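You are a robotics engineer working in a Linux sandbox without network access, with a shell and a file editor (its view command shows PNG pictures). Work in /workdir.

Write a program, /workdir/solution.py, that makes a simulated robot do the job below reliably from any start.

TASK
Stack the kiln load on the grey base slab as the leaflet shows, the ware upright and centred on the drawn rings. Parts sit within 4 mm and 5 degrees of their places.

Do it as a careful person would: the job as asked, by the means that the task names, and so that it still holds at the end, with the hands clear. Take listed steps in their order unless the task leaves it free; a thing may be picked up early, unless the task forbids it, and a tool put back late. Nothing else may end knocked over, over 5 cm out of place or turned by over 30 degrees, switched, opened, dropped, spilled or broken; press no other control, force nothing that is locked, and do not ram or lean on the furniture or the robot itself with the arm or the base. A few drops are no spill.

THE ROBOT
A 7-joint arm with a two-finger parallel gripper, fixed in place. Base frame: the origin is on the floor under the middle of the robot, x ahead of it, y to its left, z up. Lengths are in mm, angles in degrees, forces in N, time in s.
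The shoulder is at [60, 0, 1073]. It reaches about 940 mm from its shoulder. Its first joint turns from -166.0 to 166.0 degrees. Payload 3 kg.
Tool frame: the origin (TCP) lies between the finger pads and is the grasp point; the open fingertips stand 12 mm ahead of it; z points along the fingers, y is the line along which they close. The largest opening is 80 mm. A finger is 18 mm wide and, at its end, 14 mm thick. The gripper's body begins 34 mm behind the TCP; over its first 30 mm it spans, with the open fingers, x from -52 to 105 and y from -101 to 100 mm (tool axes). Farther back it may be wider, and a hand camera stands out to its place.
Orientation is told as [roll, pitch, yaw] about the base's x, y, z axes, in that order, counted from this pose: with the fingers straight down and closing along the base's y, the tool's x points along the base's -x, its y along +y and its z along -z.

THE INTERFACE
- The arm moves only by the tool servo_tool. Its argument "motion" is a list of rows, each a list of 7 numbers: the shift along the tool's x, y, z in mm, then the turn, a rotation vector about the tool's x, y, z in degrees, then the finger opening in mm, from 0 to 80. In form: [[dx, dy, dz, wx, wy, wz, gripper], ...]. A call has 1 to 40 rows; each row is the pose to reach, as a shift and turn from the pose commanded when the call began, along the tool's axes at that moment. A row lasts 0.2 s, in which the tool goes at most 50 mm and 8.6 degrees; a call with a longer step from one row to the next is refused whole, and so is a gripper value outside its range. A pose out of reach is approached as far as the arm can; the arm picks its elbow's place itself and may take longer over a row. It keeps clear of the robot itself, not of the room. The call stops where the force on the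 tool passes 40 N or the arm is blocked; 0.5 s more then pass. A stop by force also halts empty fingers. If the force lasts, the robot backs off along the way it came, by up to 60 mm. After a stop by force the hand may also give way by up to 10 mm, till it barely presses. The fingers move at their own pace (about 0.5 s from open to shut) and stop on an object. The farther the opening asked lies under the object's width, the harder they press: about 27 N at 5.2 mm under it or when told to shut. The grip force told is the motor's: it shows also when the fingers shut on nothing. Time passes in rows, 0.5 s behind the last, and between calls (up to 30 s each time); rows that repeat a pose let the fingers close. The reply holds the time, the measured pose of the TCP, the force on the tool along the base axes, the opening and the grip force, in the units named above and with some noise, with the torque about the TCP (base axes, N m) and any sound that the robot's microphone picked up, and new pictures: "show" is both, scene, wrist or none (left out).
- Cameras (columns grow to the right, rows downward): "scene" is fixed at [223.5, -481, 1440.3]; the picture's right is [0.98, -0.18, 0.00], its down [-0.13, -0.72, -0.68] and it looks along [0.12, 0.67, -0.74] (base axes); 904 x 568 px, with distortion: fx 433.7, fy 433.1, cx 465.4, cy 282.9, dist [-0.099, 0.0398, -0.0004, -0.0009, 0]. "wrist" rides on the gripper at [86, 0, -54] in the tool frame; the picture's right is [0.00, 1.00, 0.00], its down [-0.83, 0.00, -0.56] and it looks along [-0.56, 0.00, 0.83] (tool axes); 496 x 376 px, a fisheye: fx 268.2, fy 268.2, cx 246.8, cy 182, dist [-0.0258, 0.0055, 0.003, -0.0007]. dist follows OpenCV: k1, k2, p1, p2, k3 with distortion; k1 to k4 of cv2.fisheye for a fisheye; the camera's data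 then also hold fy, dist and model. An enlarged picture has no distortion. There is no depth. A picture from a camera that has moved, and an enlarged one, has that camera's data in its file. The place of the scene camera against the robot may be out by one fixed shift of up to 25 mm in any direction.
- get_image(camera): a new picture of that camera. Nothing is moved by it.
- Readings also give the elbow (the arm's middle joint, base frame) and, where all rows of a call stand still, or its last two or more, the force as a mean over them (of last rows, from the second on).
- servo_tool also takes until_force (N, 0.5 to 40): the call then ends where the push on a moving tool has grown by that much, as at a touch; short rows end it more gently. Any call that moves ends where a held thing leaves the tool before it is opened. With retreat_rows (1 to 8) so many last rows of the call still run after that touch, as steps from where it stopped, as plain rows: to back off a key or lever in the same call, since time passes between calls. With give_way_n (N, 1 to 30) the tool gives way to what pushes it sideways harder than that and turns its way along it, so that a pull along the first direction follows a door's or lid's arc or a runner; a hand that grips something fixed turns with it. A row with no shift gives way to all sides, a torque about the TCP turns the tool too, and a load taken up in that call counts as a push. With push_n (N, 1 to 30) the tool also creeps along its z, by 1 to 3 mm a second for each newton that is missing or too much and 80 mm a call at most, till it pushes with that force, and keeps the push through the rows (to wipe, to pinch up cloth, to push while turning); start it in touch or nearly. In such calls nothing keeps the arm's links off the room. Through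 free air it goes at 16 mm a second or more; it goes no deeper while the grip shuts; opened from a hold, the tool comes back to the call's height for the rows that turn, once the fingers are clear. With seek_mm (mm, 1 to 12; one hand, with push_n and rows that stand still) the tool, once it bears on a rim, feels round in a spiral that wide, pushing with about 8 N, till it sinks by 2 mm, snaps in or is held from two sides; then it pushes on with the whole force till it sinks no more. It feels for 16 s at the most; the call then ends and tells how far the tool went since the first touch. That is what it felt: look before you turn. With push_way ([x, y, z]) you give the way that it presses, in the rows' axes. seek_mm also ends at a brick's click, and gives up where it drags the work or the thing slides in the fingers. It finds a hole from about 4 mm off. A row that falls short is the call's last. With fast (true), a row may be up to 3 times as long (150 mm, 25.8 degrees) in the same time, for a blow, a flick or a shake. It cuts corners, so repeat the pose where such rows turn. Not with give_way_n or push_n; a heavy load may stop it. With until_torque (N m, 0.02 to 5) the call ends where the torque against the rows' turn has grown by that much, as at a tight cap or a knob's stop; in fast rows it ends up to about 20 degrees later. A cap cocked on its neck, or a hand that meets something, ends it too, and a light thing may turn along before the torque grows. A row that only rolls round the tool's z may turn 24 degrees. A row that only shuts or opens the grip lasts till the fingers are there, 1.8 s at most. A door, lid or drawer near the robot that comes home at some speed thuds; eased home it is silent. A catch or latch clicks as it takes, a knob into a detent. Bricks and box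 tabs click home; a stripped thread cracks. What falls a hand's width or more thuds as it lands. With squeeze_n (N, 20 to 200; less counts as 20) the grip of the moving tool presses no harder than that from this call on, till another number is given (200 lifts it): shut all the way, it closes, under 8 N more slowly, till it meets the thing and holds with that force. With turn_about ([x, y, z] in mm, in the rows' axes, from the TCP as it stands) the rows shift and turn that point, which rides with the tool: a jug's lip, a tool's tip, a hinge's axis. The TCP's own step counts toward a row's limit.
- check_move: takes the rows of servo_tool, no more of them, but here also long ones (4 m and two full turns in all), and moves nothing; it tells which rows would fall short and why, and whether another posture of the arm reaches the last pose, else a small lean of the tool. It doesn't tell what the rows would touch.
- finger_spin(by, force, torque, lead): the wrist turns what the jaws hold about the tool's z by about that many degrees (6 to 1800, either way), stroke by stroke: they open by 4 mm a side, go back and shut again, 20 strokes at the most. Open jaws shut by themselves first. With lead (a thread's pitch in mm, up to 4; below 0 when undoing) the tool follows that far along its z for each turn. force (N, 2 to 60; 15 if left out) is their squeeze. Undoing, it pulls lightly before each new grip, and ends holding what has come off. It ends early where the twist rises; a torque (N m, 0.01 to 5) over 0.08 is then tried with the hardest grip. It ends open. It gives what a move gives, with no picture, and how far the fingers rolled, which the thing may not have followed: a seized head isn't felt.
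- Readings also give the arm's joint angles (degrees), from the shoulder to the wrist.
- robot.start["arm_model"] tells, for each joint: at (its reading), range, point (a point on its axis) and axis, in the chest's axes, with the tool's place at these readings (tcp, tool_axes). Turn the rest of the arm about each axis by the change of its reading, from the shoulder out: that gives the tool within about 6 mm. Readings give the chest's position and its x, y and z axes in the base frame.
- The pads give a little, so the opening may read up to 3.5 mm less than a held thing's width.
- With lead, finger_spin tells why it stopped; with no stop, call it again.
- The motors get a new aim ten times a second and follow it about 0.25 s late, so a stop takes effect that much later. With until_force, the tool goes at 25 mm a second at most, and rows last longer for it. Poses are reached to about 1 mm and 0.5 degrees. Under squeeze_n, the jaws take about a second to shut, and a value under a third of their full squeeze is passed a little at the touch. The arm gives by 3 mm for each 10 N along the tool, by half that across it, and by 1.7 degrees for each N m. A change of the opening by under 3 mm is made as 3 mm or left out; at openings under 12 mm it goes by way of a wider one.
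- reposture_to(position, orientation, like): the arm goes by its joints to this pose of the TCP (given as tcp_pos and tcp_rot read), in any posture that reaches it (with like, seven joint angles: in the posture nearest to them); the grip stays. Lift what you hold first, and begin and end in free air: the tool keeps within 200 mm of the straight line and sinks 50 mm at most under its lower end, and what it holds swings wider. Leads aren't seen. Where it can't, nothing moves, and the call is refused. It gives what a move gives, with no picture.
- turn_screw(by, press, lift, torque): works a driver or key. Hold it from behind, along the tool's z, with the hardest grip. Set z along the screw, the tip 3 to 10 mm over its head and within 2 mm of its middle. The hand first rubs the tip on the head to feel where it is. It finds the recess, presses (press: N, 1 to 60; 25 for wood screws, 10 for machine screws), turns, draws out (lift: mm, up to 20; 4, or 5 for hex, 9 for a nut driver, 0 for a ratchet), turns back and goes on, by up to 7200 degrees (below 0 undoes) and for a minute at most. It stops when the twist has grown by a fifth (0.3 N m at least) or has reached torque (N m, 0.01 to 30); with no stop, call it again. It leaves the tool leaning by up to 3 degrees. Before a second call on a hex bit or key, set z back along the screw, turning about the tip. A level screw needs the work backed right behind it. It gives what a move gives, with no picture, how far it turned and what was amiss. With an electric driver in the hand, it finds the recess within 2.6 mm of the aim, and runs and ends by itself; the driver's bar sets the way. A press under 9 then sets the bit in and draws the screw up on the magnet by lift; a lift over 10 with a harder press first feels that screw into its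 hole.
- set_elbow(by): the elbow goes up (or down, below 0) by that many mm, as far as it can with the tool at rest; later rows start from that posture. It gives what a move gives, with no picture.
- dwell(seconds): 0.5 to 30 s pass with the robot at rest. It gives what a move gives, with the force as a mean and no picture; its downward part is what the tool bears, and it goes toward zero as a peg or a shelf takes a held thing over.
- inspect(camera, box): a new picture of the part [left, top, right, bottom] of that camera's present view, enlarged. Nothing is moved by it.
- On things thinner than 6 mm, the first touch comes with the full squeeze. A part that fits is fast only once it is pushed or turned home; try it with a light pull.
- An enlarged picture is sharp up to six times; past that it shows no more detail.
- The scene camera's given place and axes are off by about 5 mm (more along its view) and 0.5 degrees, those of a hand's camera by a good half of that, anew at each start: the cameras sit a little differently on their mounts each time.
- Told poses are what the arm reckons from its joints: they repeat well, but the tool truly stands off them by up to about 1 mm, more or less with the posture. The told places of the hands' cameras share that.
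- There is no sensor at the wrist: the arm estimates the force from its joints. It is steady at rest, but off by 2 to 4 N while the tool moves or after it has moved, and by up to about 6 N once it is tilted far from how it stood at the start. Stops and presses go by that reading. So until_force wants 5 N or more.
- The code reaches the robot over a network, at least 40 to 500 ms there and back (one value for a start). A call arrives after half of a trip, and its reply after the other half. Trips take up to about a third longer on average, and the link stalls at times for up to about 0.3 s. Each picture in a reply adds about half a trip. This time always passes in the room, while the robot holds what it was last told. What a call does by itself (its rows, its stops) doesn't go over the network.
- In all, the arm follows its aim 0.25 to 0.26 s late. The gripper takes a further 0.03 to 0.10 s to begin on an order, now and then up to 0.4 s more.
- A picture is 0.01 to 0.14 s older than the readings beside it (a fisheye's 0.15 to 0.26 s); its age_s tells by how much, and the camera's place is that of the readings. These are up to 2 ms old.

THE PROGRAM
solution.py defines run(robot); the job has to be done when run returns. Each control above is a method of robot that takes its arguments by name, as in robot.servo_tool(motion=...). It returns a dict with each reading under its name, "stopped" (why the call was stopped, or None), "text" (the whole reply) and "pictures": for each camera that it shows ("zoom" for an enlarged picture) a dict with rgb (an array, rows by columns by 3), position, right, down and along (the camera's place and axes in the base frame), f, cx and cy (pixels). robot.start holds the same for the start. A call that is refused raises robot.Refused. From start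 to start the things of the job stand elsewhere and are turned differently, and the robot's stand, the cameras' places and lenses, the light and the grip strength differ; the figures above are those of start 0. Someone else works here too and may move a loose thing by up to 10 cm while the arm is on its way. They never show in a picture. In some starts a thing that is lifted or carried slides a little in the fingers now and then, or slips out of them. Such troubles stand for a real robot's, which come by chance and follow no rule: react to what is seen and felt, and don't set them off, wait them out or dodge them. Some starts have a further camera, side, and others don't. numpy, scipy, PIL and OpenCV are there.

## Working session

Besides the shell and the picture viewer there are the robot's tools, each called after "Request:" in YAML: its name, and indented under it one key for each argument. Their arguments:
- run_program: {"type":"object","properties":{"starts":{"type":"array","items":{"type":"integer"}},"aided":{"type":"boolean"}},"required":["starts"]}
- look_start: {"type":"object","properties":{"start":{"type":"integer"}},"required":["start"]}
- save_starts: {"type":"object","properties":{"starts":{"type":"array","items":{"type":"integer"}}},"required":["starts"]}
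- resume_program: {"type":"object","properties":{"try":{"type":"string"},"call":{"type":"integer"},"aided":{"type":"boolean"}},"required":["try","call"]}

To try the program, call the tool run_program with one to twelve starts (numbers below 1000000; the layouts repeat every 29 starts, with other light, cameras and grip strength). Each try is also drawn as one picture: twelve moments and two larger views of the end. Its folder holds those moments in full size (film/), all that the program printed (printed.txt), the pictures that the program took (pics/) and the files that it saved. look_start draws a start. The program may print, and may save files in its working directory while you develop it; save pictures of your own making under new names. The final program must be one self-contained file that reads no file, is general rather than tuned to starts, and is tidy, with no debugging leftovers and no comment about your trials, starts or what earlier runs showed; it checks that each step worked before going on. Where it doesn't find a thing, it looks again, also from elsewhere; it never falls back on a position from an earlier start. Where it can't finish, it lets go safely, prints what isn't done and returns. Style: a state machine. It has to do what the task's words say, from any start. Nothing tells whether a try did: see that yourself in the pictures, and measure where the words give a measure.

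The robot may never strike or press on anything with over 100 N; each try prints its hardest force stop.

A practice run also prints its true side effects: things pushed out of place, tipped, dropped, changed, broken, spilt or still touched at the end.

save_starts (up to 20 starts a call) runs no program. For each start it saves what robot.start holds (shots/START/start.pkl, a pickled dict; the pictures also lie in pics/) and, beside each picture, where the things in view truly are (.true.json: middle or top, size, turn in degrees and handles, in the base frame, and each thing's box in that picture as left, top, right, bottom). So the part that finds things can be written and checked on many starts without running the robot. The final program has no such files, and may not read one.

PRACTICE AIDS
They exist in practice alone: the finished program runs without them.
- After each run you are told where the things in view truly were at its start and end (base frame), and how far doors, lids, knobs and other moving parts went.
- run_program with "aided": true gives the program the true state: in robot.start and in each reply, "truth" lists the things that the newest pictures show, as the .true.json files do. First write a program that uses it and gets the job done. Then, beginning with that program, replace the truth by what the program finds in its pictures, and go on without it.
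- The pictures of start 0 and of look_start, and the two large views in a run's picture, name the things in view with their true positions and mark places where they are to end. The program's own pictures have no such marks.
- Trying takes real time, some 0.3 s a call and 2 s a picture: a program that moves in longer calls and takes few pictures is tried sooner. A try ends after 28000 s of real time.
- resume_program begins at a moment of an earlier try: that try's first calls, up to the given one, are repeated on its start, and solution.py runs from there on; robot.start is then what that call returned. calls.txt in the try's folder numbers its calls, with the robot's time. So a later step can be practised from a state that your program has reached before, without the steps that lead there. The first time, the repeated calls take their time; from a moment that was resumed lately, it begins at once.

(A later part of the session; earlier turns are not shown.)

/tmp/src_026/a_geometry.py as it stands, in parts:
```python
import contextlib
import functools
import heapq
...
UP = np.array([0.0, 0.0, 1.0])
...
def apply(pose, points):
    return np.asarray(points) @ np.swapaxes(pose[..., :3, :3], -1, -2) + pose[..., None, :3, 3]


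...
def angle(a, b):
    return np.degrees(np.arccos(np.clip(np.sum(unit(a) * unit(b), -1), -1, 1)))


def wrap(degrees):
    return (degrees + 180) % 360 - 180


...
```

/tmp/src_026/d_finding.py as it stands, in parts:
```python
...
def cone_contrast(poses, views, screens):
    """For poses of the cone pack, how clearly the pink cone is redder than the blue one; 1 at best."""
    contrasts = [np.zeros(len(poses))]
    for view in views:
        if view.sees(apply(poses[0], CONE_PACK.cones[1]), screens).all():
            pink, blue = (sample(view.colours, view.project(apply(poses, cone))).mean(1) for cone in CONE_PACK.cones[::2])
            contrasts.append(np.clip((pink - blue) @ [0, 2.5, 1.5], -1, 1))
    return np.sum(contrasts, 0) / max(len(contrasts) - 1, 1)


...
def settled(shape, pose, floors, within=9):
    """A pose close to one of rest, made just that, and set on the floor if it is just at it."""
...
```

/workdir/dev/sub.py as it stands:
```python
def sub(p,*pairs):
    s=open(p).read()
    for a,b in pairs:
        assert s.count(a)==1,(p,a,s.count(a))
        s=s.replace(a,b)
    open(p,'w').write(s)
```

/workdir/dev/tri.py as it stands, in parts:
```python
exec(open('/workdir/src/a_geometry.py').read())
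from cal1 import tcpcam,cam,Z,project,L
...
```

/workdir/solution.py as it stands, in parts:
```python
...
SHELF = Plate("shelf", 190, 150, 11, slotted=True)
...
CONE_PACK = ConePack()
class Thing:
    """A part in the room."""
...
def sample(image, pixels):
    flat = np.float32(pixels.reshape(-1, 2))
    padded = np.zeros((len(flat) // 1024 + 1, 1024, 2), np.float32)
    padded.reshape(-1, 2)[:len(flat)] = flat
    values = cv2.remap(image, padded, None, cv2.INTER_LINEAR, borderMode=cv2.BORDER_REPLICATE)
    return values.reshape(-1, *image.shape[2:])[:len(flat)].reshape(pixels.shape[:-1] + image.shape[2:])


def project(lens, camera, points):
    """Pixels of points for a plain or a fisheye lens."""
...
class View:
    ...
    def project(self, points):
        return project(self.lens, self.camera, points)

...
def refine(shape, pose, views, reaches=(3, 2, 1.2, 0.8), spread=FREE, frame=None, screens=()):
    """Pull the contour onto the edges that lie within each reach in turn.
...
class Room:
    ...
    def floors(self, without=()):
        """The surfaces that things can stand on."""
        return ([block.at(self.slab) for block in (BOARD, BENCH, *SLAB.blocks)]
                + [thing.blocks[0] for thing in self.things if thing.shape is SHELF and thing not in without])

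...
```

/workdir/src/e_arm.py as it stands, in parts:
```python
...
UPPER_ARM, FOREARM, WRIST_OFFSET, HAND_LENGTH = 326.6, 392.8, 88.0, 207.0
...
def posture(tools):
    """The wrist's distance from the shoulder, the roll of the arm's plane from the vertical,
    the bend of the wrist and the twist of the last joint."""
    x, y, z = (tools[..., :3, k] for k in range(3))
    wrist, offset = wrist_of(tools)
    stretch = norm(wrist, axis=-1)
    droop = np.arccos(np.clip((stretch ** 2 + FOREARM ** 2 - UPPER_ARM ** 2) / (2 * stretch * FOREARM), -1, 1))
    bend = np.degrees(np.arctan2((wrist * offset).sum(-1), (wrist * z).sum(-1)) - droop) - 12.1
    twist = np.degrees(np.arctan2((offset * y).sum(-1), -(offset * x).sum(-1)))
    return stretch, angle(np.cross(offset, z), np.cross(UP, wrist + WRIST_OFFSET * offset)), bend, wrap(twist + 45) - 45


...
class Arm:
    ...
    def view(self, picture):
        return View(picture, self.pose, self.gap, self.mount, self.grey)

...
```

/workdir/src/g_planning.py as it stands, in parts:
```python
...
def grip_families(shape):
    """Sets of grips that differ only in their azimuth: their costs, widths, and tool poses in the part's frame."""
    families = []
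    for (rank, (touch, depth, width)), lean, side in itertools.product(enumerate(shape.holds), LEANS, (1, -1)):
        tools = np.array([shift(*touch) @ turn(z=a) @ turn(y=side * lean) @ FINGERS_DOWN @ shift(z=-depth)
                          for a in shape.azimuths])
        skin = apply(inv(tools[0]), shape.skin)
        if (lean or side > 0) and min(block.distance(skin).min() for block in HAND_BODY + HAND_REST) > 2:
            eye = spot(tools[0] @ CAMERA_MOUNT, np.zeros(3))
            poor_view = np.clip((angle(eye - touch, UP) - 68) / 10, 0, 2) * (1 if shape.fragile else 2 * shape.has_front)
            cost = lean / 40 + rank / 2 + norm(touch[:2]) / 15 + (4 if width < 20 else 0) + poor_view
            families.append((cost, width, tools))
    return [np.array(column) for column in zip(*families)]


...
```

```bash
cd /workdir && cat src/h_job.py
```

```text
# ---------------------------------------------------------------- the job

MOST_SETBACKS, MOST_CHOICES = 40, 70
ABOVE_SEAT = 34
# Pressing on a shelf can tip it or topple its props, so parts are let go this far above their seats.
LET_GO = 1.3
SWEEPS = ((-55, 350, 0), (30, 300, 40), (-150, 300, -40), (-40, 300, 120))


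class Loader:
    """A state machine: each state is a method that returns the next one."""

    def __init__(self, robot):
        self.arm = Arm(robot)
        self.faults = Trouble, robot.Refused, ValueError, LookupError, ArithmeticError
        self.room = self.load = self.planner = self.step = self.move = self.view = None
        self.holding = self.reviewed = self.searched = False
        self.suspected = []  # places at which to look for missing things
        self.setbacks = self.choices = 0

    def run(self):
        state = self.find_slab
        while state:
            try:
                state = state()
            except self.faults as trouble:
                print(f"{state.__name__}: {trouble}")
                self.setbacks += 1
                state = self.recover if self.setbacks < MOST_SETBACKS else self.give_up

    # ---- states: getting to know the bench

    def find_slab(self):
        arm = self.arm
        near = sorted((15, 40, 65), key=lambda side: abs(side - bearing(arm.pose[:3, 3])))
        for radius, side in itertools.product((460, 400), (*near, -10)):
            tool = shift(*SHOULDER) @ turn(z=side) @ shift(radius, 0, 20) @ FINGERS_DOWN
            arm.go([tool])
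            view = arm.close_view(spot(tool @ CAMERA_MOUNT, UP * 430), 230)
            for shape, pose in find_plates(view, np.arange(700, 831, 10)):
                if shape is SLAB:
                    self.room = Room(pose)
                    return self.measure_slab
        print("The base slab is not to be seen.")
        return self.give_up

    def measure_slab(self):
        """Find the slab's pose, the camera's mount and the colour of the light."""
        room, arm = self.room, self.arm
        views = [self.look_at(room.slab[:3, 3], distance, 125, yaw, lean)
                 for yaw, lean, distance in ((-60, 10, 260), (60, 20, 240), (150, 20, 240), (0, 0, 270))]
        result = calibrate(views, room.slab)
        if result is None:
            raise Trouble("the slab does not show clearly")
        room.slab, arm.mount = result
        top = apply(room.slab, grid(np.arange(-90, 91, 15), np.arange(-70, 71, 14), [0]))
        arm.grey = np.median(np.vstack([sample(view.colours, view.project(top[view.sees(top)]))
                                        for view in views]), 0)[1:]
        self.load = Load(room)
        self.planner = Planner(self.load, arm.can_reach)
        return self.search

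    def search(self):
        """Look for whatever is missing: where it is suspected, and all along the bench."""
        room = self.room
        room.all_seen = False
        self.look_closer()
        for y, distance, yaw in SWEEPS:
            if self.load.missing():
                way = 1 if spot(inv(room.slab), self.arm.pose[:3, 3])[0] < 0 else -1
                views = [self.look_at(spot(room.slab, [x, y, 0]), distance, 0.56 * distance, yaw)
                         for x in np.linspace(-380, 340, 5)[::way]]
                self.suspected += self.take_stock(views, CERTAIN)
                self.look_closer()
        room.all_seen = self.searched = True
        self.planner.look_ahead()
        return self.choose

    # ---- states: one part after the other

    def choose(self):
        """Take the first step that is not done, and a thing and a move for it."""
        step = self.step = self.load.next_step()
        self.move = None
        if self.arm.heard_fall or not self.reviewed and (step is None or step.shape is SHELF or self.load.part(step)):
            return self.review
        if step is None:
            return self.finish
        self.unwind()
        self.move = self.planner.next_move(step)
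        self.choices += 1
        if self.move and self.choices < MOST_CHOICES:
            return self.approach
        if self.load.missing() and not self.searched:
            return self.search
        print(f"There is no way to bring the {step.name} to its place.")
        return self.give_up

    def review(self):
        """Measure all that is open to view on the stack. Its props tell whether the board has been pushed."""
        room, load = self.room, self.load
        self.arm.heard_fall = False
        closed = [load.part(step) for step in load.closed_steps()]
        things = [thing for thing in load.stacked() if thing not in closed]
        props = {thing: thing.middle for thing in things if not thing.shape.fragile and thing.shape is not SHELF}
        if things:
            middle = np.array([*room.slab[:2, 3], 15 + min(thing.pose[2, 3] for thing in things)])
            self.expect([self.look_at(middle, 270, 125, yaw, 15) for yaw in (-50, 50)], things)
        if len(props) >= len(PEGS):
            room.follow_board(np.median([thing.middle - before for thing, before in props.items()], 0), things)
        self.reviewed = True
        return self.choose

    def approach(self):
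        arm, move = self.arm, self.move
        planned = move.pick
        arm.opening = move.opening
        self.travel(backed_off(planned, HOVER))
        arm.raise_elbow()
        self.view = arm.wide_view()
        self.expect([self.view], [move.thing])
        distance, degrees = difference(planned, move.pick)
        if distance > 4 or degrees > 6 or self.load.next_step() is not self.step:
            return self.choose
        return self.grip

    def grip(self):
        arm, move, thing = self.arm, self.move, self.move.thing
        arm.go([backed_off(move.pick, 38)], 2 * SLOW)
        arm.go([move.pick], until_force=TOUCH)
        self.expect([arm.wide_view()], [thing], [self.view])
        arm.settle(move.pick)
        self.holding = True
        arm.shut_fingers(move.width)
        arm.set_fingers(0, squeeze_n=SOFT_GRIP if thing.shape.fragile else FULL_GRIP)
        error = inv(arm.pose) @ move.pick
        move.grip = shift(error[0, 3], 0, error[2, 3]) @ turn(y=turn_vector(error)[1]) @ move.grip
        self.check_hold()
        arm.go([within_reach(shift(z=25) @ arm.pose)], SLOW)
        return self.carry

    def carry(self):
        """Bring the thing over its goal, and see how it sits in the fingers."""
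        arm, move = self.arm, self.move
        self.check_hold()
        if not replan_place(self.room, move, arm.pose):
            return self.park
        self.travel(backed_off(move.place, ABOVE_SEAT))
        arm.go([backed_off(move.place, move.thing.shape.lead_in + 6)], until_force=TOUCH)
        self.check_hold()
        seen = self.held_pose()
        distance, degrees = difference(seen, move.grip, move.thing.shape)
        if distance > 1.3 or degrees > 3:
            move.grip = seen
        if distance > 3.2 or degrees > 5:
            raise Trouble(f"the {move.thing.shape.name} has slid in the fingers")
        return self.set_down

    def set_down(self):
        arm, move, thing = self.arm, self.move, self.move.thing
        arm.settle(backed_off(move.place, thing.shape.lead_in))
        touched = arm.ease_to(backed_off(move.place, LET_GO))
        self.check_hold()
        height = arm.pose[2, 3] - move.place[2, 3]
        if touched and height > 5:
            move.goal = shift(*turn(z=120 * move.mishaps)[:3, 0] * 1.5) @ move.goal
            raise Trouble(f"the {thing.shape.name} stops {height:.0f} mm above its seat")
        thing.pose = move.goal
        self.release()
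        return self.check

    def check(self):
        """See where the thing has come to stand."""
        if self.load.part(self.step) is self.move.thing:
            self.step.tries += 1
        else:
            self.move.thing.detours += 1
        self.expect([self.arm.wide_view()], [self.move.thing])
        return self.choose

    # ---- states: trouble and the end

    def recover(self):
        arm, move = self.arm, self.move
        if self.load is None:
            return self.find_slab
        if self.holding and self.grip_is_sound():
            move.mishaps += 1
            arm.go([within_reach(shift(z=20) @ arm.pose)], SLOW)
            return self.carry if move.mishaps < 4 else self.park if move.mishaps < 7 else self.put_down
        if move:
            self.planner.failed_picks.append(move.pick)
        if self.holding:
            self.forget(move.thing, arm.pose[:3, 3], move.thing.middle)
            self.release()
        elif move:
            if arm.reply["stopped"]:
                self.planner.failed_picks.append(move.pick)
                self.suspected.append(move.thing.middle)
            if difference(arm.pose, move.pick)[0] < HOVER / 2:
                arm.back_off(HOVER)
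        self.move = None
        return self.search

    def park(self):
        """Find a free place on the board for a thing that has to be gripped anew."""
        room, move, thing = self.room, self.move, self.move.thing
        move.mishaps = max(move.mishaps, 4)
        lying = [place for point in parking_spots(room, thing) if thing.shape is not SHELF
                 for place in lying_at(room, thing.shape, point) if is_free(room, thing, place)]
        for move.goal in self.planner.free_places(thing) + lying:
            if replan_place(room, move, self.arm.pose):
                return self.carry
        return self.put_down

    def put_down(self):
        """Lay the thing on the board just as it hangs."""
        arm, thing = self.arm, self.move.thing
        place = parking_spots(self.room, thing)[0]
        with contextlib.suppress(Trouble):
            self.travel(shift(*place + UP * 120 - arm.pose[:3, 3]) @ arm.pose)
        self.let_down()
        self.forget(thing, arm.pose[:3, 3])
        return self.search

    def give_up(self):
        with contextlib.suppress(*self.faults):
            if self.holding:
                self.let_down()
        return self.finish

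    def finish(self):
        with contextlib.suppress(*self.faults):
            if self.load:
                self.travel(self.room.viewpoint(spot(self.room.slab, [0, -40, 147]), 300, self.arm.opening))
        undone = [step for step in self.load.steps if not self.load.done(step)] if self.load else leaflet()
        print("Not done: " + ", ".join(step.name for step in undone) if undone else "The kiln load is stacked.")

    # ---- what is where

    def forget(self, thing, *places):
        if thing in self.room.things:
            self.room.things.remove(thing)
        self.suspected += places
        self.searched = False

    def look_closer(self):
        for _ in range(10):
            if not self.suspected:
                break
            place = np.array([*self.suspected[0][:2], self.room.slab[2, 3]])
            views = [self.look_at(place, 290, 150, yaw) for yaw in (-45, 45)]
            self.take_stock(views, CONFIRMED)
            self.suspected = [other for other in self.suspected
                              if self.load.missing() and norm(other[:2] - place[:2]) > 50]

    def take_stock(self, views, bar):
        """Drop the things that the views no longer show, and add those that they do.

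        Gives the places of the finds that stay under the bar."""
        room, load = self.room, self.load
        self.confirm(views, load.loose())
        for view in views:
            if (SHELF, "grey") in load.missing():
                for shape, pose in find_plates(view, room.slab[2, 3] + np.array([5, -3, -11, 61, 147])):
                    if shape is SHELF and all(norm(thing.middle - pose[:3, 3]) > 50
                                              for thing in room.things if thing.shape is SHELF):
                        room.things.append(Thing(SHELF, "grey", settled(SHELF, refine(SHELF, pose, views), room.floors(), 3)))
        cells = apply(room.slab, grid(np.arange(-600, 421, 6), np.arange(-260, 141, 6), [0]))
        for thorough in (False, True):
            wanted = [kind for kind in load.missing() if kind[0] is not SHELF]
            finds = list(find_loose(views, wanted, cells, room.floors(), room.screens(), thorough))
            sure = [thing for score, thing in finds if score > (bar if thorough else CERTAIN)]
            for thing in sure:
                thing.pose = settled(thing.shape, thing.pose, room.floors())
            room.things += sure
        return [thing.middle for _, thing in finds if thing not in sure]

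    def confirm(self, views, measured, earlier_views=(), needed=()):
        """Check the known things against the views, and measure some of them anew. Gives those that are gone."""
        room, gone = self.room, []
        closed = [self.load.part(step) for step in self.load.closed_steps()]
        for thing in list(room.things):
            screens, core = room.screens((thing,)), apply(thing.pose, thing.shape.core)
            clear = [view for view in views if view.shows(core, screens, 0.35 if thing in needed else 0.9)]
            if clear and thing not in closed:
                score, pose = measure(thing, clear, earlier_views, screens, room.floors((thing,)))
                if score < (LIKELY if thing in needed else ABSENT):
                    self.forget(thing, thing.middle)
                    gone.append(thing)
                elif thing in needed or thing in measured and score > CERTAIN:
                    thing.pose = pose
        return gone

    def expect(self, views, things, earlier_views=()):
        gone = self.confirm(views, (), earlier_views, things)
        if gone:
            raise Trouble(f"a {gone[0].shape.name} is not where it was")

    def held_pose(self):
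        """The held thing's pose in the frame of the tool, by a new picture."""
        thing, grip, view = self.move.thing, self.move.grip, self.arm.wide_view()
        screens = self.room.screens((thing,))
        if not view.shows(apply(view.tool @ grip, thing.shape.core), screens, 0.25):
            return grip
        score, pose = measure_held(thing, grip, view, screens)
        if score < FAINT:
            raise Trouble(f"the {thing.shape.name} does not show in the fingers")
        return pose

    # ---- moving

    def travel(self, tool):
        arm, move = self.arm, self.move
        load = (move.thing, move.grip) if self.holding else ()
        arm.go(self.room.route(arm.pose, tool, max(arm.gap, arm.opening), *load))

    def unwind(self):
        """Bring the arm back to its usual posture if its elbow has swung round."""
        arm = self.arm
        if abs(arm.reply["joint angles"][2]) > 80:
            side = np.clip(bearing(arm.pose[:3, 3]), -30, 90)
            self.travel(shift(*SHOULDER) @ turn(z=side) @ shift(440, 0, 60) @ FINGERS_DOWN)
            with contextlib.suppress(arm.robot.Refused):
                arm.reposture(like=[side, -20, 0, 130, 0, 70, 0])

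    def look_at(self, place, distance, margin, yaw, lean=10):
        self.arm.opening = 80
        self.travel(self.room.viewpoint(place, distance, 80, yaw, lean))
        self.arm.raise_elbow()
        return self.arm.close_view(place, margin)

    def grip_is_sound(self):
        return self.move.width * 0.45 < self.arm.gap < self.move.width + 6 and self.arm.reply["finger_force"] > 5

    def check_hold(self):
        if not self.grip_is_sound():
            raise Trouble(f"the {self.move.thing.shape.name} is not in the fingers")

    def let_down(self):
        self.arm.follow([shift(z=-350) @ self.arm.pose], 3, until_force=TOUCH)
        self.release()

    def release(self):
        self.holding = self.reviewed = self.searched = False
        if self.grip_is_sound():
            self.arm.set_fingers(max(self.arm.gap + 3.1, self.move.width + 2))  # the jaws hem it in while it drops
        self.arm.set_fingers(max(self.arm.gap + 3.1, self.move.opening - 4))
        self.arm.back_off(HOVER)


def run(robot):
    Loader(robot).run()
```

```bash
cd /workdir && python3 - <<'E'
exec(open('dev/sub.py').read())
sub('src/a_geometry.py',('import contextlib\n','''"""Stacks the kiln load on the base slab.

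The hand camera finds the slab and the parts by fitting their models to its pictures. The state machine
Loader, at the end of this file, then takes the leaflet's steps in turn: it chooses a grip, checks the part
before, in and after the hand, and looks again for whatever has been moved or dropped.
"""

import contextlib
'''))
sub('src/d_finding.py',('''            pink, blue = (sample(view.colours, view.project(apply(poses, cone))).mean(1) for cone in CONE_PACK.cones[::2])
''','''            pink, blue = (sample(view.colours, view.project(apply(poses, cone))).mean(1)
                          for cone in CONE_PACK.cones[::2])
'''))
sub('src/g_planning.py',('''            poor_view = np.clip((angle(eye - touch, UP) - 68) / 10, 0, 2) * (1 if shape.fragile else 2 * shape.has_front)
''','''            need_of_view = 1 if shape.fragile else 2 * shape.has_front
            poor_view = np.clip((angle(eye - touch, UP) - 68) / 10, 0, 2) * need_of_view
'''))
sub('src/h_job.py',('''                        room.things.append(Thing(SHELF, "grey", settled(SHELF, refine(SHELF, pose, views), room.floors(), 3)))
''','''                        pose = settled(SHELF, refine(SHELF, pose, views), room.floors(), 3)
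                        room.things.append(Thing(SHELF, "grey", pose))
'''))
sub('src/e_arm.py',('''    return stretch, angle(np.cross(offset, z), np.cross(UP, wrist + WRIST_OFFSET * offset)), bend, wrap(twist + 45) - 45
''','''    roll = angle(np.cross(offset, z), np.cross(UP, wrist + WRIST_OFFSET * offset))
    return stretch, roll, bend, wrap(twist + 45) - 45
'''))
E
dev/build.sh final && awk 'length>120' solution.py | wc -l && grep -n "open(\|pickle\|truth\|trace.txt" solution.py; python3 -m pyflakes solution.py 2>&1 | head; cp solution.py /tmp/final_a.py; python3 - <<'E'
for lay in (0,6,16,22,1,10,17,26,28,3):
    print(lay,[s for s in range(100,400) if s%29==lay][:6])
E
```

```text
1823 solution.py
0
python3.13: No module named pyflakes
0 [116, 145, 174, 203, 232, 261]
6 [122, 151, 180, 209, 238, 267]
16 [103, 132, 161, 190, 219, 248]
22 [109, 138, 167, 196, 225, 254]
1 [117, 146, 175, 204, 233, 262]
10 [126, 155, 184, 213, 242, 271]
17 [104, 133, 162, 191, 220, 249]
26 [113, 142, 171, 200, 229, 258]
28 [115, 144, 173, 202, 231, 260]
3 [119, 148, 177, 206, 235, 264]
```

Request:
run_program:
  starts: [116,122,103,109,117,126,104,113,115,119]

```text
start 116: the program ran to its end; ended at 764 s after 437 calls; force stops 0; side effects: none; picture: runs/029_start116/film.png
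truly, at the start (base frame, mm): short kiln prop middle [393.0, 486.0, 777.0], turned 43.0 degrees; short kiln prop middle [492.0, 643.0, 742.0], turned -179.0 degrees; short kiln prop middle [391.0, 301.0, 777.0], turned 88.0 degrees; slotted kiln shelf middle [600.0, 495.0, 763.0], turned -90.0 degrees; tall kiln prop middle [405.0, -8.0, 789.0], turned -78.0 degrees; tall kiln prop middle [419.0, -68.0, 789.0], turned -154.0 degrees; tall kiln prop middle [409.0, -183.0, 789.0], turned -30.0 degrees; slotted kiln shelf middle [600.0, -135.0, 763.0], turned -90.0 degrees; unfired pinch pot middle [528.0, 334.0, 759.0], turned 106.0 degrees; unfired pinch pot middle [411.0, 374.0, 760.0], turned 132.0 degrees; unfired pinch pot middle [461.0, 487.0, 759.0], turned -169.0 degrees; drip saucer middle [448.0, 211.0, 748.0], turned -177.0 degrees; unfired beaker middle [374.0, 153.0, 771.0], turned 78.0 degrees; drip saucer middle [419.0, 78.0, 748.0], turned -113.0 degrees; unfired beaker middle [660.0, 37.0, 771.0], turned 8.0 degrees; cone pack middle [495.0, 0.0, 767.0], turned 104.0 degrees
truly, at the end (base frame, mm): short kiln prop middle [515.0, 105.0, 799.0], turned -95.0 degrees; short kiln prop middle [514.0, 255.0, 799.0], turned 78.0 degrees; slotted kiln shelf middle [571.0, 181.0, 819.0], turned -90.0 degrees; tall kiln prop middle [626.0, 180.0, 872.0], turned -57.0 degrees; tall kiln prop middle [514.0, 255.0, 872.0], turned -114.0 degrees; tall kiln prop middle [515.0, 104.0, 872.0], turned 10.0 degrees; slotted kiln shelf middle [570.0, 179.0, 905.0], turned -90.0 degrees; unfired pinch pot middle [613.0, 243.0, 781.0], turned 36.0 degrees; unfired pinch pot middle [612.0, 118.0, 782.0], turned 96.0 degrees; unfired pinch pot middle [523.0, 180.0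, 781.0], turned 160.0 degrees; drip saucer middle [612.0, 117.0, 831.0], turned -137.0 degrees; unfired beaker middle [611.0, 244.0, 859.0], turned 78.0 degrees; drip saucer middle [612.0, 243.0, 831.0], turned -143.0 degrees; cone pack middle [523.0, 181.0, 850.0], turned -90.0 degrees; unfired salt dish middle [524.0, 180.0, 923.0], turned -35.0 degrees; base slab middle [570.0, 180.0, 757.0], turned -90.0 degrees
carry: the arm stopped short (stopped in row 6: the held thing left the tool; the commanded pose is now the measured one)
carry: the arm stopped short (stopped in row 5: the held thing left the tool; the commanded pose is now the measured one)
The kiln load is stacked.

start 122: the program ran to its end; ended at 927 s after 521 calls; force stops 0; side effects: none; picture: runs/029_start122/film.png
truly, at the start (base frame, mm): short kiln prop middle [559.0, 699.0, 742.0], turned -3.0 degrees; short kiln prop middle [588.0, 270.0, 777.0], turned -163.0 degrees; short kiln prop middle [601.0, 351.0, 777.0], turned 106.0 degrees; slotted kiln shelf middle [750.0, 545.0, 763.0], turned -90.0 degrees; tall kiln prop middle [565.0, -136.0, 789.0], turned -136.0 degrees; tall kiln prop middle [646.0, 86.0, 789.0], turned -78.0 degrees; tall kiln prop middle [611.0, -47.0, 789.0], turned -50.0 degrees; slotted kiln shelf middle [750.0, -85.0, 763.0], turned -90.0 degrees; unfired pinch pot middle [628.0, 518.0, 759.0], turned -164.0 degrees; unfired pinch pot middle [545.0, 515.0, 760.0], turned 29.0 degrees; unfired pinch pot middle [541.0, 444.0, 759.0], turned 174.0 degrees; drip saucer middle [786.0, 424.0, 748.0], turned -84.0 degrees; unfired beaker middle [548.0, 85.0, 771.0], turned 175.0 degrees; drip saucer middle [505.0, 254.0, 747.0],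 turned 50.0 degrees; unfired beaker middle [821.0, 80.0, 771.0], turned 25.0 degrees; cone pack middle [706.0, 92.0, 767.0], turned 14.0 degrees
truly, at the end (base frame, mm): short kiln prop middle [665.0, 154.0, 799.0], turned -149.0 degrees; short kiln prop middle [664.0, 305.0, 799.0], turned 95.0 degrees; slotted kiln shelf middle [721.0, 230.0, 819.0], turned -90.0 degrees; tall kiln prop middle [665.0, 155.0, 872.0], turned -107.0 degrees; tall kiln prop middle [776.0, 231.0, 872.0], turned -68.0 degrees; tall kiln prop middle [664.0, 305.0, 872.0], turned -20.0 degrees; slotted kiln shelf middle [720.0, 230.0, 905.0], turned -90.0 degrees; unfired pinch pot middle [764.0, 292.0, 781.0], turned -163.0 degrees; unfired pinch pot middle [672.0, 230.0, 781.0], turned 154.0 degrees; drip saucer middle [762.0, 294.0, 831.0], turned -94.0 degrees; unfired beaker middle [762.0, 294.0, 859.0], turned -175.0 degrees; drip saucer middle [762.0, 168.0, 831.0], turned -15.0 degrees; unfired beaker middle [762.0, 167.0, 859.0], turned 65.0 degrees; cone pack middle [673.0, 229.0, 850.0], turned -90.0 degrees; unfired salt dish middle [673.0, 230.0, 923.0], turned -29.0 degrees; base slab middle [720.0, 230.0, 757.0], turned -90.0 degrees
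measure_slab: the slab does not show clearly
measure_slab: the slab does not show clearly
measure_slab: the slab does not show clearly
measure_slab: the slab does not show clearly
measure_slab: the slab does not show clearly
measure_slab: the slab does not show clearly
carry: the short prop has slid in the fingers
The kiln load is stacked.

start 103: the program ran to its end; ended at 775 s after 455 calls; force stops 0; side effects: none; picture: runs/029_start103/film.png
truly, at the start (base frame, mm): short kiln prop middle [118.0, 609.0, 777.0], turned -96.0 degrees; short kiln prop middle [-102.0, 806.0, 742.0], turned -131.0 degrees; short kiln prop middle [-30.0, 631.0, 777.0], turned 143.0 degrees; slotted kiln shelf middle [110.0, 810.0, 763.0], turned -45.0 degrees; tall kiln prop middle [478.0, 143.0, 789.0], turned -74.0 degrees; tall kiln prop middle [439.0, 282.0, 789.0], turned 159.0 degrees; tall kiln prop middle [423.0, 177.0, 789.0], turned 13.0 degrees; slotted kiln shelf middle [555.0, 364.0, 763.0], turned -45.0 degrees; unfired pinch pot middle [183.0, 640.0, 759.0], turned -30.0 degrees; unfired pinch pot middle [35.0, 571.0, 760.0], turned -90.0 degrees; unfired pinch pot middle [273.0, 740.0, 759.0], turned 155.0 degrees; drip saucer middle [167.0, 399.0, 745.0], turned 121.0 degrees; unfired beaker middle [308.0, 298.0, 771.0], turned 13.0 degrees; drip saucer middle [276.0, 394.0, 748.0], turned -109.0 degrees; unfired beaker middle [455.0, 462.0, 771.0], turned 142.0 degrees; cone pack middle [388.0, 360.0, 767.0], turned 108.0 degrees
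truly, at the end (base frame, mm): short kiln prop middle [220.0, 580.0, 799.0], turned -101.0 degrees; short kiln prop middle [325.0, 473.0, 799.0], turned 23.0 degrees; slotted kiln shelf middle [311.0, 565.0, 905.0], turned -45.0 degrees; tall kiln prop middle [351.0, 605.0, 872.0], turned -29.0 degrees; tall kiln prop middle [219.0, 580.0, 872.0], turned -166.0 degrees; tall kiln prop middle [325.0, 473.0, 872.0], turned 48.0 degrees; slotted kiln shelf middle [312.0, 566.0, 819.0], turned -45.0 degrees; unfired pinch pot middle [278.0, 533.0, 781.0], turned 109.0 degrees; drip saucer middle [386.0, 550.0, 831.0], turned 79.0 degrees; unfired beaker middle [298.0, 640.0, 859.0], turned 28.0 degrees; drip saucer middle [298.0, 639.0, 831.0], turned -177.0 degrees; unfired beaker middle [386.0, 551.0, 859.0], turned 117.0 degrees; cone pack middle [279.0, 532.0, 850.0], turned -45.0 degrees; unfired salt dish middle [278.0, 533.0, 923.0], turned 130.0 degrees; base slab middle [311.0, 566.0, 757.0], turned -45.0 degrees; kiln stack board middle [279.0, 534.0, 744.0], turned -45.0 degrees
grip: a saucer is not where it was
The kiln load is stacked.

start 109: the program ran to its end; ended at 740 s after 385 calls; force stops 0; side effects: none; picture: runs/029_start109/film.png
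truly, at the start (base frame, mm): short kiln prop middle [119.0, 750.0, 777.0], turned 22.0 degrees; short kiln prop middle [91.0, 706.0, 777.0], turned -148.0 degrees; short kiln prop middle [89.0, 557.0, 742.0], turned -42.0 degrees; slotted kiln shelf middle [216.0, 845.0, 763.0], turned -45.0 degrees; tall kiln prop middle [493.0, 469.0, 789.0], turned 142.0 degrees; tall kiln prop middle [446.0, 295.0, 789.0], turned -143.0 degrees; tall kiln prop middle [562.0, 554.0, 789.0], turned -98.0 degrees; slotted kiln shelf middle [661.0, 400.0, 763.0], turned -45.0 degrees; unfired pinch pot middle [274.0, 700.0, 759.0], turned 63.0 degrees; unfired pinch pot middle [169.0, 636.0, 760.0], turned -164.0 degrees; unfired pinch pot middle [354.0, 764.0, 759.0], turned -45.0 degrees; drip saucer middle [301.0, 540.0, 748.0], turned -63.0 degrees; unfired beaker middle [396.0, 366.0, 771.0], turned -86.0 degrees; drip saucer middle [362.0, 455.0, 748.0], turned 71.0 degrees; unfired beaker middle [487.0, 388.0, 771.0], turned -157.0 degrees; cone pack middle [492.0, 207.0, 761.0], turned 55.0 degrees
truly, at the end (base frame, mm): slotted kiln shelf middle [417.0, 601.0, 905.0], turned -45.0 degrees; tall kiln prop middle [456.0, 641.0, 872.0], turned 156.0 degrees; tall kiln prop middle [431.0, 508.0, 872.0], turned -128.0 degrees; tall kiln prop middle [324.0, 614.0, 872.0], turned -83.0 degrees; slotted kiln shelf middle [417.0, 601.0, 819.0], turned -45.0 degrees; drip saucer middle [403.0, 675.0, 831.0], turned -98.0 degrees; unfired beaker middle [401.0, 676.0, 859.0], turned -71.0 degrees; drip saucer middle [491.0, 586.0, 831.0], turned 87.0 degrees; unfired beaker middle [491.0, 586.0, 859.0], turned -142.0 degrees; cone pack middle [384.0, 567.0, 850.0], turned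 -45.0 degrees; unfired salt dish middle [383.0, 568.0, 923.0], turned -136.0 degrees; base slab middle [417.0, 601.0, 757.0], turned -45.0 degrees; kiln stack board middle [385.0, 569.0, 744.0], turned -45.0 degrees
The kiln load is stacked.

start 117: the program ran to its end; ended at 611 s after 393 calls; force stops 0; side effects: none; picture: runs/029_start117/film.png
truly, at the start (base frame, mm): short kiln prop middle [680.0, 499.0, 777.0], turned 63.0 degrees; short kiln prop middle [579.0, 545.0, 777.0], turned -88.0 degrees; short kiln prop middle [676.0, 556.0, 777.0], turned -74.0 degrees; slotted kiln shelf middle [800.0, 495.0, 763.0], turned -90.0 degrees; tall kiln prop middle [667.0, -134.0, 789.0], turned 67.0 degrees; tall kiln prop middle [660.0, -36.0, 789.0], turned -172.0 degrees; tall kiln prop middle [636.0, 105.0, 789.0], turned 134.0 degrees; slotted kiln shelf middle [800.0, -135.0, 763.0], turned -90.0 degrees; unfired pinch pot middle [601.0, 367.0, 759.0], turned 157.0 degrees; unfired pinch pot middle [570.0, 465.0, 760.0], turned -50.0 degrees; unfired pinch pot middle [826.0, 332.0, 759.0], turned -162.0 degrees; drip saucer middle [746.0, 32.0, 748.0], turned 42.0 degrees; unfired beaker middle [585.0, -94.0, 771.0], turned -144.0 degrees; drip saucer middle [556.0, 71.0, 747.0], turned -96.0 degrees; unfired beaker middle [840.0, 20.0, 771.0], turned -90.0 degrees; cone pack middle [543.0, 255.0, 761.0], turned -177.0 degrees
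truly, at the end (base frame, mm): short kiln prop middle [714.0, 256.0, 799.0], turned 43.0 degrees; short kiln prop middle [715.0, 106.0, 799.0], turned -105.0 degrees; slotted kiln shelf middle [771.0, 181.0, 905.0], turned -90.0 degrees; tall kiln prop middle [714.0, 256.0, 872.0], turned 98.0 degrees; tall kiln prop middle [715.0, 106.0, 872.0], turned -162.0 degrees; tall kiln prop middle [827.0, 180.0, 872.0], turned 141.0 degrees; slotted kiln shelf middle [771.0, 181.0, 819.0], turned -90.0 degrees; unfired pinch pot middle [814.0, 118.0, 782.0], turned -82.0 degrees; unfired pinch pot middle [724.0, 181.0, 781.0], turned -152.0 degrees; drip saucer middle [812.0, 243.0, 831.0], turned -43.0 degrees; unfired beaker middle [811.0, 244.0, 859.0], turned -113.0 degrees; drip saucer middle [810.0, 120.0, 831.0], turned -158.0 degrees; unfired beaker middle [809.0, 118.0, 859.0], turned -30.0 degrees; cone pack middle [722.0, 180.0, 850.0], turned -89.0 degrees; unfired salt dish middle [724.0, 182.0, 923.0], turned -134.0 degrees; base slab middle [770.0, 180.0, 757.0], turned -90.0 degrees
carry: the saucer has slid in the fingers
The kiln load is stacked.

start 126: the program ran to its end; ended at 661 s after 395 calls; force stops 0; side effects: none; picture: runs/029_start126/film.png
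truly, at the start (base frame, mm): short kiln prop middle [634.0, 601.0, 777.0], turned -172.0 degrees; short kiln prop middle [646.0, 473.0, 777.0], turned -153.0 degrees; short kiln prop middle [542.0, 415.0, 777.0], turned -101.0 degrees; slotted kiln shelf middle [750.0, 545.0, 763.0], turned -90.0 degrees; tall kiln prop middle [607.0, 121.0, 789.0], turned -28.0 degrees; tall kiln prop middle [567.0, 73.0, 789.0], turned 11.0 degrees; tall kiln prop middle [611.0, -90.0, 789.0], turned 32.0 degrees; slotted kiln shelf middle [750.0, -85.0, 763.0], turned -90.0 degrees; unfired pinch pot middle [705.0, 391.0, 759.0], turned -90.0 degrees; unfired pinch pot middle [521.0, 575.0, 760.0], turned 89.0 degrees; unfired pinch pot middle [790.0, 390.0, 759.0], turned -90.0 degrees; drip saucer middle [582.0, 186.0, 748.0], turned -134.0 degrees; unfired beaker middle [705.0, 70.0, 771.0], turned -90.0 degrees; drip saucer middle [521.0, -131.0, 748.0], turned 108.0 degrees; unfired beaker middle [790.0, 70.0, 771.0], turned -90.0 degrees; cone pack middle [619.0, -8.0, 767.0], turned -14.0 degrees
truly, at the end (base frame, mm): short kiln prop middle [663.0, 154.0, 799.0], turned 159.0 degrees; short kiln prop middle [662.0, 305.0, 799.0], turned -110.0 degrees; slotted kiln shelf middle [718.0, 231.0, 905.0], turned -89.0 degrees; tall kiln prop middle [663.0, 155.0, 872.0], turned -28.0 degrees; tall kiln prop middle [775.0, 230.0, 872.0], turned 22.0 degrees; tall kiln prop middle [661.0, 304.0, 872.0], turned 73.0 degrees; slotted kiln shelf middle [718.0, 231.0, 819.0], turned -89.0 degrees; unfired pinch pot middle [759.0, 295.0, 781.0], turned -80.0 degrees; unfired pinch pot middle [672.0, 229.0, 781.0], turned -170.0 degrees; drip saucer middle [760.0, 169.0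, 831.0], turned -112.0 degrees; unfired beaker middle [759.0, 294.0, 859.0], turned -70.0 degrees; drip saucer middle [758.0, 294.0, 831.0], turned 142.0 degrees; cone pack middle [670.0, 231.0, 850.0], turned -89.0 degrees; unfired salt dish middle [672.0, 230.0, 923.0], turned 150.0 degrees; base slab middle [718.0, 230.0, 757.0], turned -89.0 degrees; kiln stack board middle [675.0, 230.0, 744.0], turned -90.0 degrees
carry: the short prop has slid in the fingers
grip: a saucer is not where it was
carry: the shelf has slid in the fingers
The kiln load is stacked.

start 104: the program ran to its end; ended at 699 s after 447 calls; force stops 0; side effects: none; picture: runs/029_start104/film.png
truly, at the start (base frame, mm): short kiln prop middle [497.0, 673.0, 777.0], turned 91.0 degrees; short kiln prop middle [581.0, 643.0, 777.0], turned 167.0 degrees; short kiln prop middle [553.0, 697.0, 777.0], turned -77.0 degrees; slotted kiln shelf middle [700.0, 595.0, 763.0], turned -90.0 degrees; tall kiln prop middle [464.0, 121.0, 789.0], turned -33.0 degrees; tall kiln prop middle [621.0, 97.0, 789.0], turned -28.0 degrees; tall kiln prop middle [497.0, 15.0, 789.0], turned -14.0 degrees; slotted kiln shelf middle [700.0, -35.0, 763.0], turned -90.0 degrees; unfired pinch pot middle [603.0, 450.0, 759.0], turned -175.0 degrees; unfired pinch pot middle [509.0, 508.0, 760.0], turned -3.0 degrees; unfired pinch pot middle [740.0, 440.0, 759.0], turned -90.0 degrees; drip saucer middle [547.0, 343.0, 748.0], turned -12.0 degrees; unfired beaker middle [491.0, -92.0, 771.0], turned -12.0 degrees; drip saucer middle [473.0, 232.0, 748.0], turned -179.0 degrees; unfired beaker middle [546.0, 159.0, 771.0], turned 22.0 degrees; cone pack middle [558.0, 75.0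, 767.0], turned 24.0 degrees
truly, at the end (base frame, mm): short kiln prop middle [615.0, 356.0, 799.0], turned 146.0 degrees; short kiln prop middle [614.0, 205.0, 799.0], turned -137.0 degrees; slotted kiln shelf middle [670.0, 280.0, 905.0], turned -90.0 degrees; tall kiln prop middle [614.0, 205.0, 872.0], turned -33.0 degrees; tall kiln prop middle [616.0, 356.0, 872.0], turned -9.0 degrees; tall kiln prop middle [726.0, 282.0, 872.0], turned 2.0 degrees; slotted kiln shelf middle [670.0, 280.0, 819.0], turned -90.0 degrees; unfired pinch pot middle [624.0, 281.0, 781.0], turned -82.0 degrees; drip saucer middle [714.0, 219.0, 831.0], turned 18.0 degrees; unfired beaker middle [713.0, 344.0, 859.0], turned 29.0 degrees; drip saucer middle [711.0, 344.0, 831.0], turned 151.0 degrees; unfired beaker middle [713.0, 218.0, 859.0], turned 22.0 degrees; cone pack middle [623.0, 280.0, 850.0], turned -90.0 degrees; unfired salt dish middle [622.0, 280.0, 923.0], turned -93.0 degrees; base slab middle [670.0, 280.0, 757.0], turned -90.0 degrees; kiln stack board middle [625.0, 280.0, 744.0], turned -90.0 degrees
grip: the arm stopped short (stopped in row 4: the held thing left the tool; the commanded pose is now the measured one)
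carry: the short prop has slid in the fingers
set_down: the short prop stops 5 mm above its seat
set_down: the short prop stops 6 mm above its seat
set_down: the short prop stops 6 mm above its seat
grip: the arm stopped short (stopped in row 4: the held thing left the tool; the commanded pose is now the measured one)
grip: the arm stopped short (stopped in row 4: the held thing left the tool; the commanded pose is now the measured one)
The kiln load is stacked.

start 113: the program ran to its end; ended at 684 s after 394 calls; force stops 0; side effects: none; picture: runs/029_start113/film.png
truly, at the start (base frame, mm): short kiln prop middle [533.0, 562.0, 777.0], turned -153.0 degrees; short kiln prop middle [606.0, 328.0, 777.0], turned 69.0 degrees; short kiln prop middle [644.0, 515.0, 777.0], turned -156.0 degrees; slotted kiln shelf middle [750.0, 545.0, 763.0], turned -90.0 degrees; tall kiln prop middle [518.0, -111.0, 789.0], turned 136.0 degrees; tall kiln prop middle [632.0, -62.0, 789.0], turned 119.0 degrees; tall kiln prop middle [820.0, 42.0, 789.0], turned -39.0 degrees; slotted kiln shelf middle [750.0, -85.0, 763.0], turned -90.0 degrees; unfired pinch pot middle [493.0, 285.0, 752.0], turned -71.0 degrees; unfired pinch pot middle [540.0, 431.0, 760.0], turned -128.0 degrees; unfired pinch pot middle [790.0, 390.0, 759.0], turned -90.0 degrees; drip saucer middle [701.0, 389.0, 748.0], turned -4.0 degrees; unfired beaker middle [612.0, -132.0, 771.0], turned -17.0 degrees; drip saucer middle [536.0, 109.0, 748.0], turned 47.0 degrees; unfired beaker middle [586.0, 26.0, 771.0], turned -78.0 degrees; cone pack middle [495.0, -42.0, 762.0], turned 131.0 degrees
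truly, at the end (base frame, mm): short kiln prop middle [665.0, 305.0, 799.0], turned 69.0 degrees; short kiln prop middle [664.0, 155.0, 799.0], turned 174.0 degrees; slotted kiln shelf middle [721.0, 230.0, 905.0], turned -90.0 degrees; tall kiln prop middle [777.0, 230.0, 872.0], turned 166.0 degrees; tall kiln prop middle [665.0, 306.0, 872.0], turned 149.0 degrees; tall kiln prop middle [664.0, 155.0, 872.0], turned -29.0 degrees; slotted kiln shelf middle [721.0, 229.0, 819.0], turned -90.0 degrees; unfired pinch pot middle [762.0, 167.0, 782.0], turned -138.0 degrees; unfired pinch pot middle [673.0, 230.0, 781.0], turned -70.0 degrees; drip saucer middle [762.0, 167.0, 831.0], turned -13.0 degrees; unfired beaker middle [763.0, 293.0, 859.0], turned 23.0 degrees; drip saucer middle [763.0, 293.0, 831.0], turned 26.0 degrees; unfired beaker middle [762.0, 167.0, 859.0], turned -68.0 degrees; cone pack middle [672.0, 231.0, 850.0], turned -89.0 degrees; unfired salt dish middle [674.0, 229.0, 923.0], turned 67.0 degrees; base slab middle [720.0, 230.0, 757.0], turned -90.0 degrees
The kiln load is stacked.

start 115: the program ran to its end; ended at 635 s after 376 calls; force stops 0; side effects: none; picture: runs/029_start115/film.png
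truly, at the start (base frame, mm): short kiln prop middle [624.0, 512.0, 777.0], turned -63.0 degrees; short kiln prop middle [544.0, 510.0, 777.0], turned 97.0 degrees; short kiln prop middle [518.0, 564.0, 777.0], turned -132.0 degrees; slotted kiln shelf middle [750.0, 545.0, 763.0], turned -90.0 degrees; tall kiln prop middle [589.0, 23.0, 789.0], turned 88.0 degrees; tall kiln prop middle [604.0, -98.0, 789.0], turned 83.0 degrees; tall kiln prop middle [537.0, -20.0, 789.0], turned 61.0 degrees; slotted kiln shelf middle [750.0, -85.0, 763.0], turned -90.0 degrees; unfired pinch pot middle [714.0, 371.0, 759.0], turned -95.0 degrees; unfired pinch pot middle [620.0, 390.0, 760.0], turned -90.0 degrees; unfired pinch pot middle [790.0, 390.0, 759.0], turned -90.0 degrees; drip saucer middle [533.0, 217.0, 748.0], turned 74.0 degrees; unfired beaker middle [705.0, 70.0, 771.0], turned -90.0 degrees; drip saucer middle [519.0, 360.0, 748.0], turned 108.0 degrees; unfired beaker middle [770.0, 78.0, 771.0], turned 22.0 degrees; cone pack middle [520.0, -135.0, 767.0], turned -107.0 degrees
truly, at the end (base frame, mm): short kiln prop middle [664.0, 155.0, 799.0], turned -93.0 degrees; short kiln prop middle [776.0, 230.0, 799.0], turned 67.0 degrees; short kiln prop middle [664.0, 305.0, 799.0], turned -152.0 degrees; slotted kiln shelf middle [720.0, 230.0, 905.0], turned -90.0 degrees; tall kiln prop middle [664.0, 155.0, 872.0], turned 98.0 degrees; tall kiln prop middle [665.0, 305.0, 872.0], turned 123.0 degrees; tall kiln prop middle [776.0, 230.0, 872.0], turned 81.0 degrees; slotted kiln shelf middle [721.0, 230.0, 819.0], turned -90.0 degrees; unfired pinch pot middle [762.0, 294.0, 781.0], turned -38.0 degrees; unfired pinch pot middle [762.0, 167.0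, 782.0], turned -120.0 degrees; unfired pinch pot middle [674.0, 230.0, 781.0], turned -70.0 degrees; drip saucer middle [762.0, 293.0, 831.0], turned 74.0 degrees; unfired beaker middle [763.0, 293.0, 859.0], turned -40.0 degrees; drip saucer middle [762.0, 168.0, 831.0], turned 88.0 degrees; cone pack middle [674.0, 229.0, 850.0], turned -88.0 degrees; unfired salt dish middle [673.0, 230.0, 923.0], turned 109.0 degrees
grip: the arm stopped short (stopped in row 4: the held thing left the tool; the commanded pose is now the measured one)
The kiln load is stacked.

start 119: the program ran to its end; ended at 615 s after 387 calls; force stops 0; side effects: none; picture: runs/029_start119/film.png
truly, at the start (base frame, mm): short kiln prop middle [491.0, 625.0, 777.0], turned 163.0 degrees; short kiln prop middle [461.0, 463.0, 777.0], turned 71.0 degrees; short kiln prop middle [724.0, 468.0, 777.0], turned -9.0 degrees; slotted kiln shelf middle [650.0, 595.0, 763.0], turned -90.0 degrees; tall kiln prop middle [477.0, 43.0, 789.0], turned -30.0 degrees; tall kiln prop middle [444.0, -72.0, 789.0], turned 155.0 degrees; tall kiln prop middle [529.0, -36.0, 789.0], turned 127.0 degrees; slotted kiln shelf middle [650.0, -35.0, 763.0], turned -90.0 degrees; unfired pinch pot middle [419.0, 531.0, 759.0], turned -23.0 degrees; unfired pinch pot middle [445.0, 109.0, 760.0], turned 111.0 degrees; unfired pinch pot middle [656.0, 430.0, 759.0], turned -129.0 degrees; drip saucer middle [438.0, 316.0, 748.0], turned -34.0 degrees; unfired beaker middle [605.0, 120.0, 771.0], turned -90.0 degrees; drip saucer middle [418.0, 218.0, 748.0], turned 57.0 degrees; unfired beaker middle [690.0, 120.0, 771.0], turned -90.0 degrees; cone pack middle [538.0, 98.0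, 767.0], turned 76.0 degrees
truly, at the end (base frame, mm): short kiln prop middle [565.0, 355.0, 799.0], turned 62.0 degrees; short kiln prop middle [566.0, 205.0, 799.0], turned -19.0 degrees; slotted kiln shelf middle [621.0, 281.0, 905.0], turned -90.0 degrees; tall kiln prop middle [565.0, 355.0, 872.0], turned 0.0 degrees; tall kiln prop middle [565.0, 205.0, 872.0], turned -174.0 degrees; tall kiln prop middle [677.0, 281.0, 872.0], turned 157.0 degrees; slotted kiln shelf middle [621.0, 281.0, 819.0], turned -90.0 degrees; unfired pinch pot middle [663.0, 218.0, 782.0], turned 72.0 degrees; unfired pinch pot middle [574.0, 279.0, 781.0], turned -139.0 degrees; drip saucer middle [660.0, 344.0, 831.0], turned -44.0 degrees; unfired beaker middle [661.0, 345.0, 859.0], turned -70.0 degrees; drip saucer middle [663.0, 218.0, 831.0], turned 47.0 degrees; unfired beaker middle [663.0, 218.0, 859.0], turned -20.0 degrees; cone pack middle [573.0, 280.0, 850.0], turned -87.0 degrees; unfired salt dish middle [575.0, 281.0, 923.0], turned -17.0 degrees; base slab middle [620.0, 280.0, 757.0], turned -90.0 degrees
The kiln load is stacked.
```

```bash
cd /workdir && cmp solution.py /tmp/final_a.py && ls runs/029_start122 runs/029_start122/film && ls runs/029_start122/pics | head -60 | tr '\n' ' ' && cat runs/029_start122/printed.txt && head -50 runs/029_start122/calls.txt | cut -c1-160
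```

```text
runs/029_start122:
calls.txt
film
film.png
pics
printed.txt
solution.py

runs/029_start122/film:
00_0s.png
01_28s.png
02_68s.png
03_96s.png
04_124s.png
05_206s.png
06_258s.png
07_395s.png
08_516s.png
09_642s.png
10_880s.png
11_927s.png
000_scene.json 000_scene.png 000_wrist.json 000_wrist.png 001_wrist.json 001_wrist.png 003_zoom.json 003_zoom.png 006_zoom.json 006_zoom.png 008_zoom.json 008_zoom.png 011_zoom.json 011_zoom.png 014_zoom.json 014_zoom.png 016_zoom.json 016_zoom.png 019_zoom.json 019_zoom.png 021_zoom.json 021_zoom.png 024_zoom.json 024_zoom.png 027_zoom.json 027_zoom.png 029_zoom.json 029_zoom.png 032_zoom.json 032_zoom.png 034_zoom.json 034_zoom.png 037_zoom.json 037_zoom.png 040_zoom.json 040_zoom.png 042_zoom.json 042_zoom.png 045_zoom.json 045_zoom.png 047_zoom.json 047_zoom.png 050_zoom.json 050_zoom.png 053_zoom.json 053_zoom.png 055_zoom.json 055_zoom.png 058_zoom.json 058_zoom.png 060_zoom.json 060_zoom.png 064_zoom.json 064_zoom.png 067_zoom.json 067_zoom.png 069_zoom.json 069_zoom.png 072_zoom.json 072_zoom.png measure_slab: the slab does not show clearly
measure_slab: the slab does not show clearly
measure_slab: the slab does not show clearly
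measure_slab: the slab does not show clearly
measure_slab: the slab does not show clearly
measure_slab: the slab does not show clearly
carry: the short prop has slid in the fingers
The kiln load is stacked.
1 0.1 s get_image
2 2.1 s servo_tool
3 2.2 s inspect
4 7.8 s servo_tool
5 7.9 s inspect
6 12.2 s servo_tool
7 12.3 s inspect
8 15.6 s servo_tool
9 15.7 s inspect
10 20.6 s servo_tool
11 20.7 s inspect
12 22.9 s servo_tool
13 22.9 s inspect
14 27.7 s servo_tool
15 27.8 s inspect
16 32.1 s servo_tool
17 32.2 s inspect
18 35.5 s servo_tool
19 35.6 s inspect
20 40.6 s servo_tool
21 40.7 s inspect
22 42.8 s servo_tool
23 42.9 s inspect
24 47.9 s servo_tool
25 47.9 s inspect
26 52.3 s servo_tool
27 52.4 s inspect
28 55.7 s servo_tool
29 55.8 s inspect
30 60.7 s servo_tool
31 60.8 s inspect
32 62.9 s servo_tool
33 63.0 s inspect
34 67.9 s servo_tool
35 68.0 s inspect
36 72.3 s servo_tool
37 72.4 s inspect
38 75.7 s servo_tool
39 75.8 s inspect
40 80.8 s servo_tool
41 80.8 s inspect
42 83.0 s servo_tool
43 83.1 s inspect
44 88.0 s servo_tool
45 88.1 s inspect
46 92.5 s servo_tool
47 92.5 s inspect
48 95.9 s servo_tool
49 97.2 s set_elbow
50 97.2 s inspect
```

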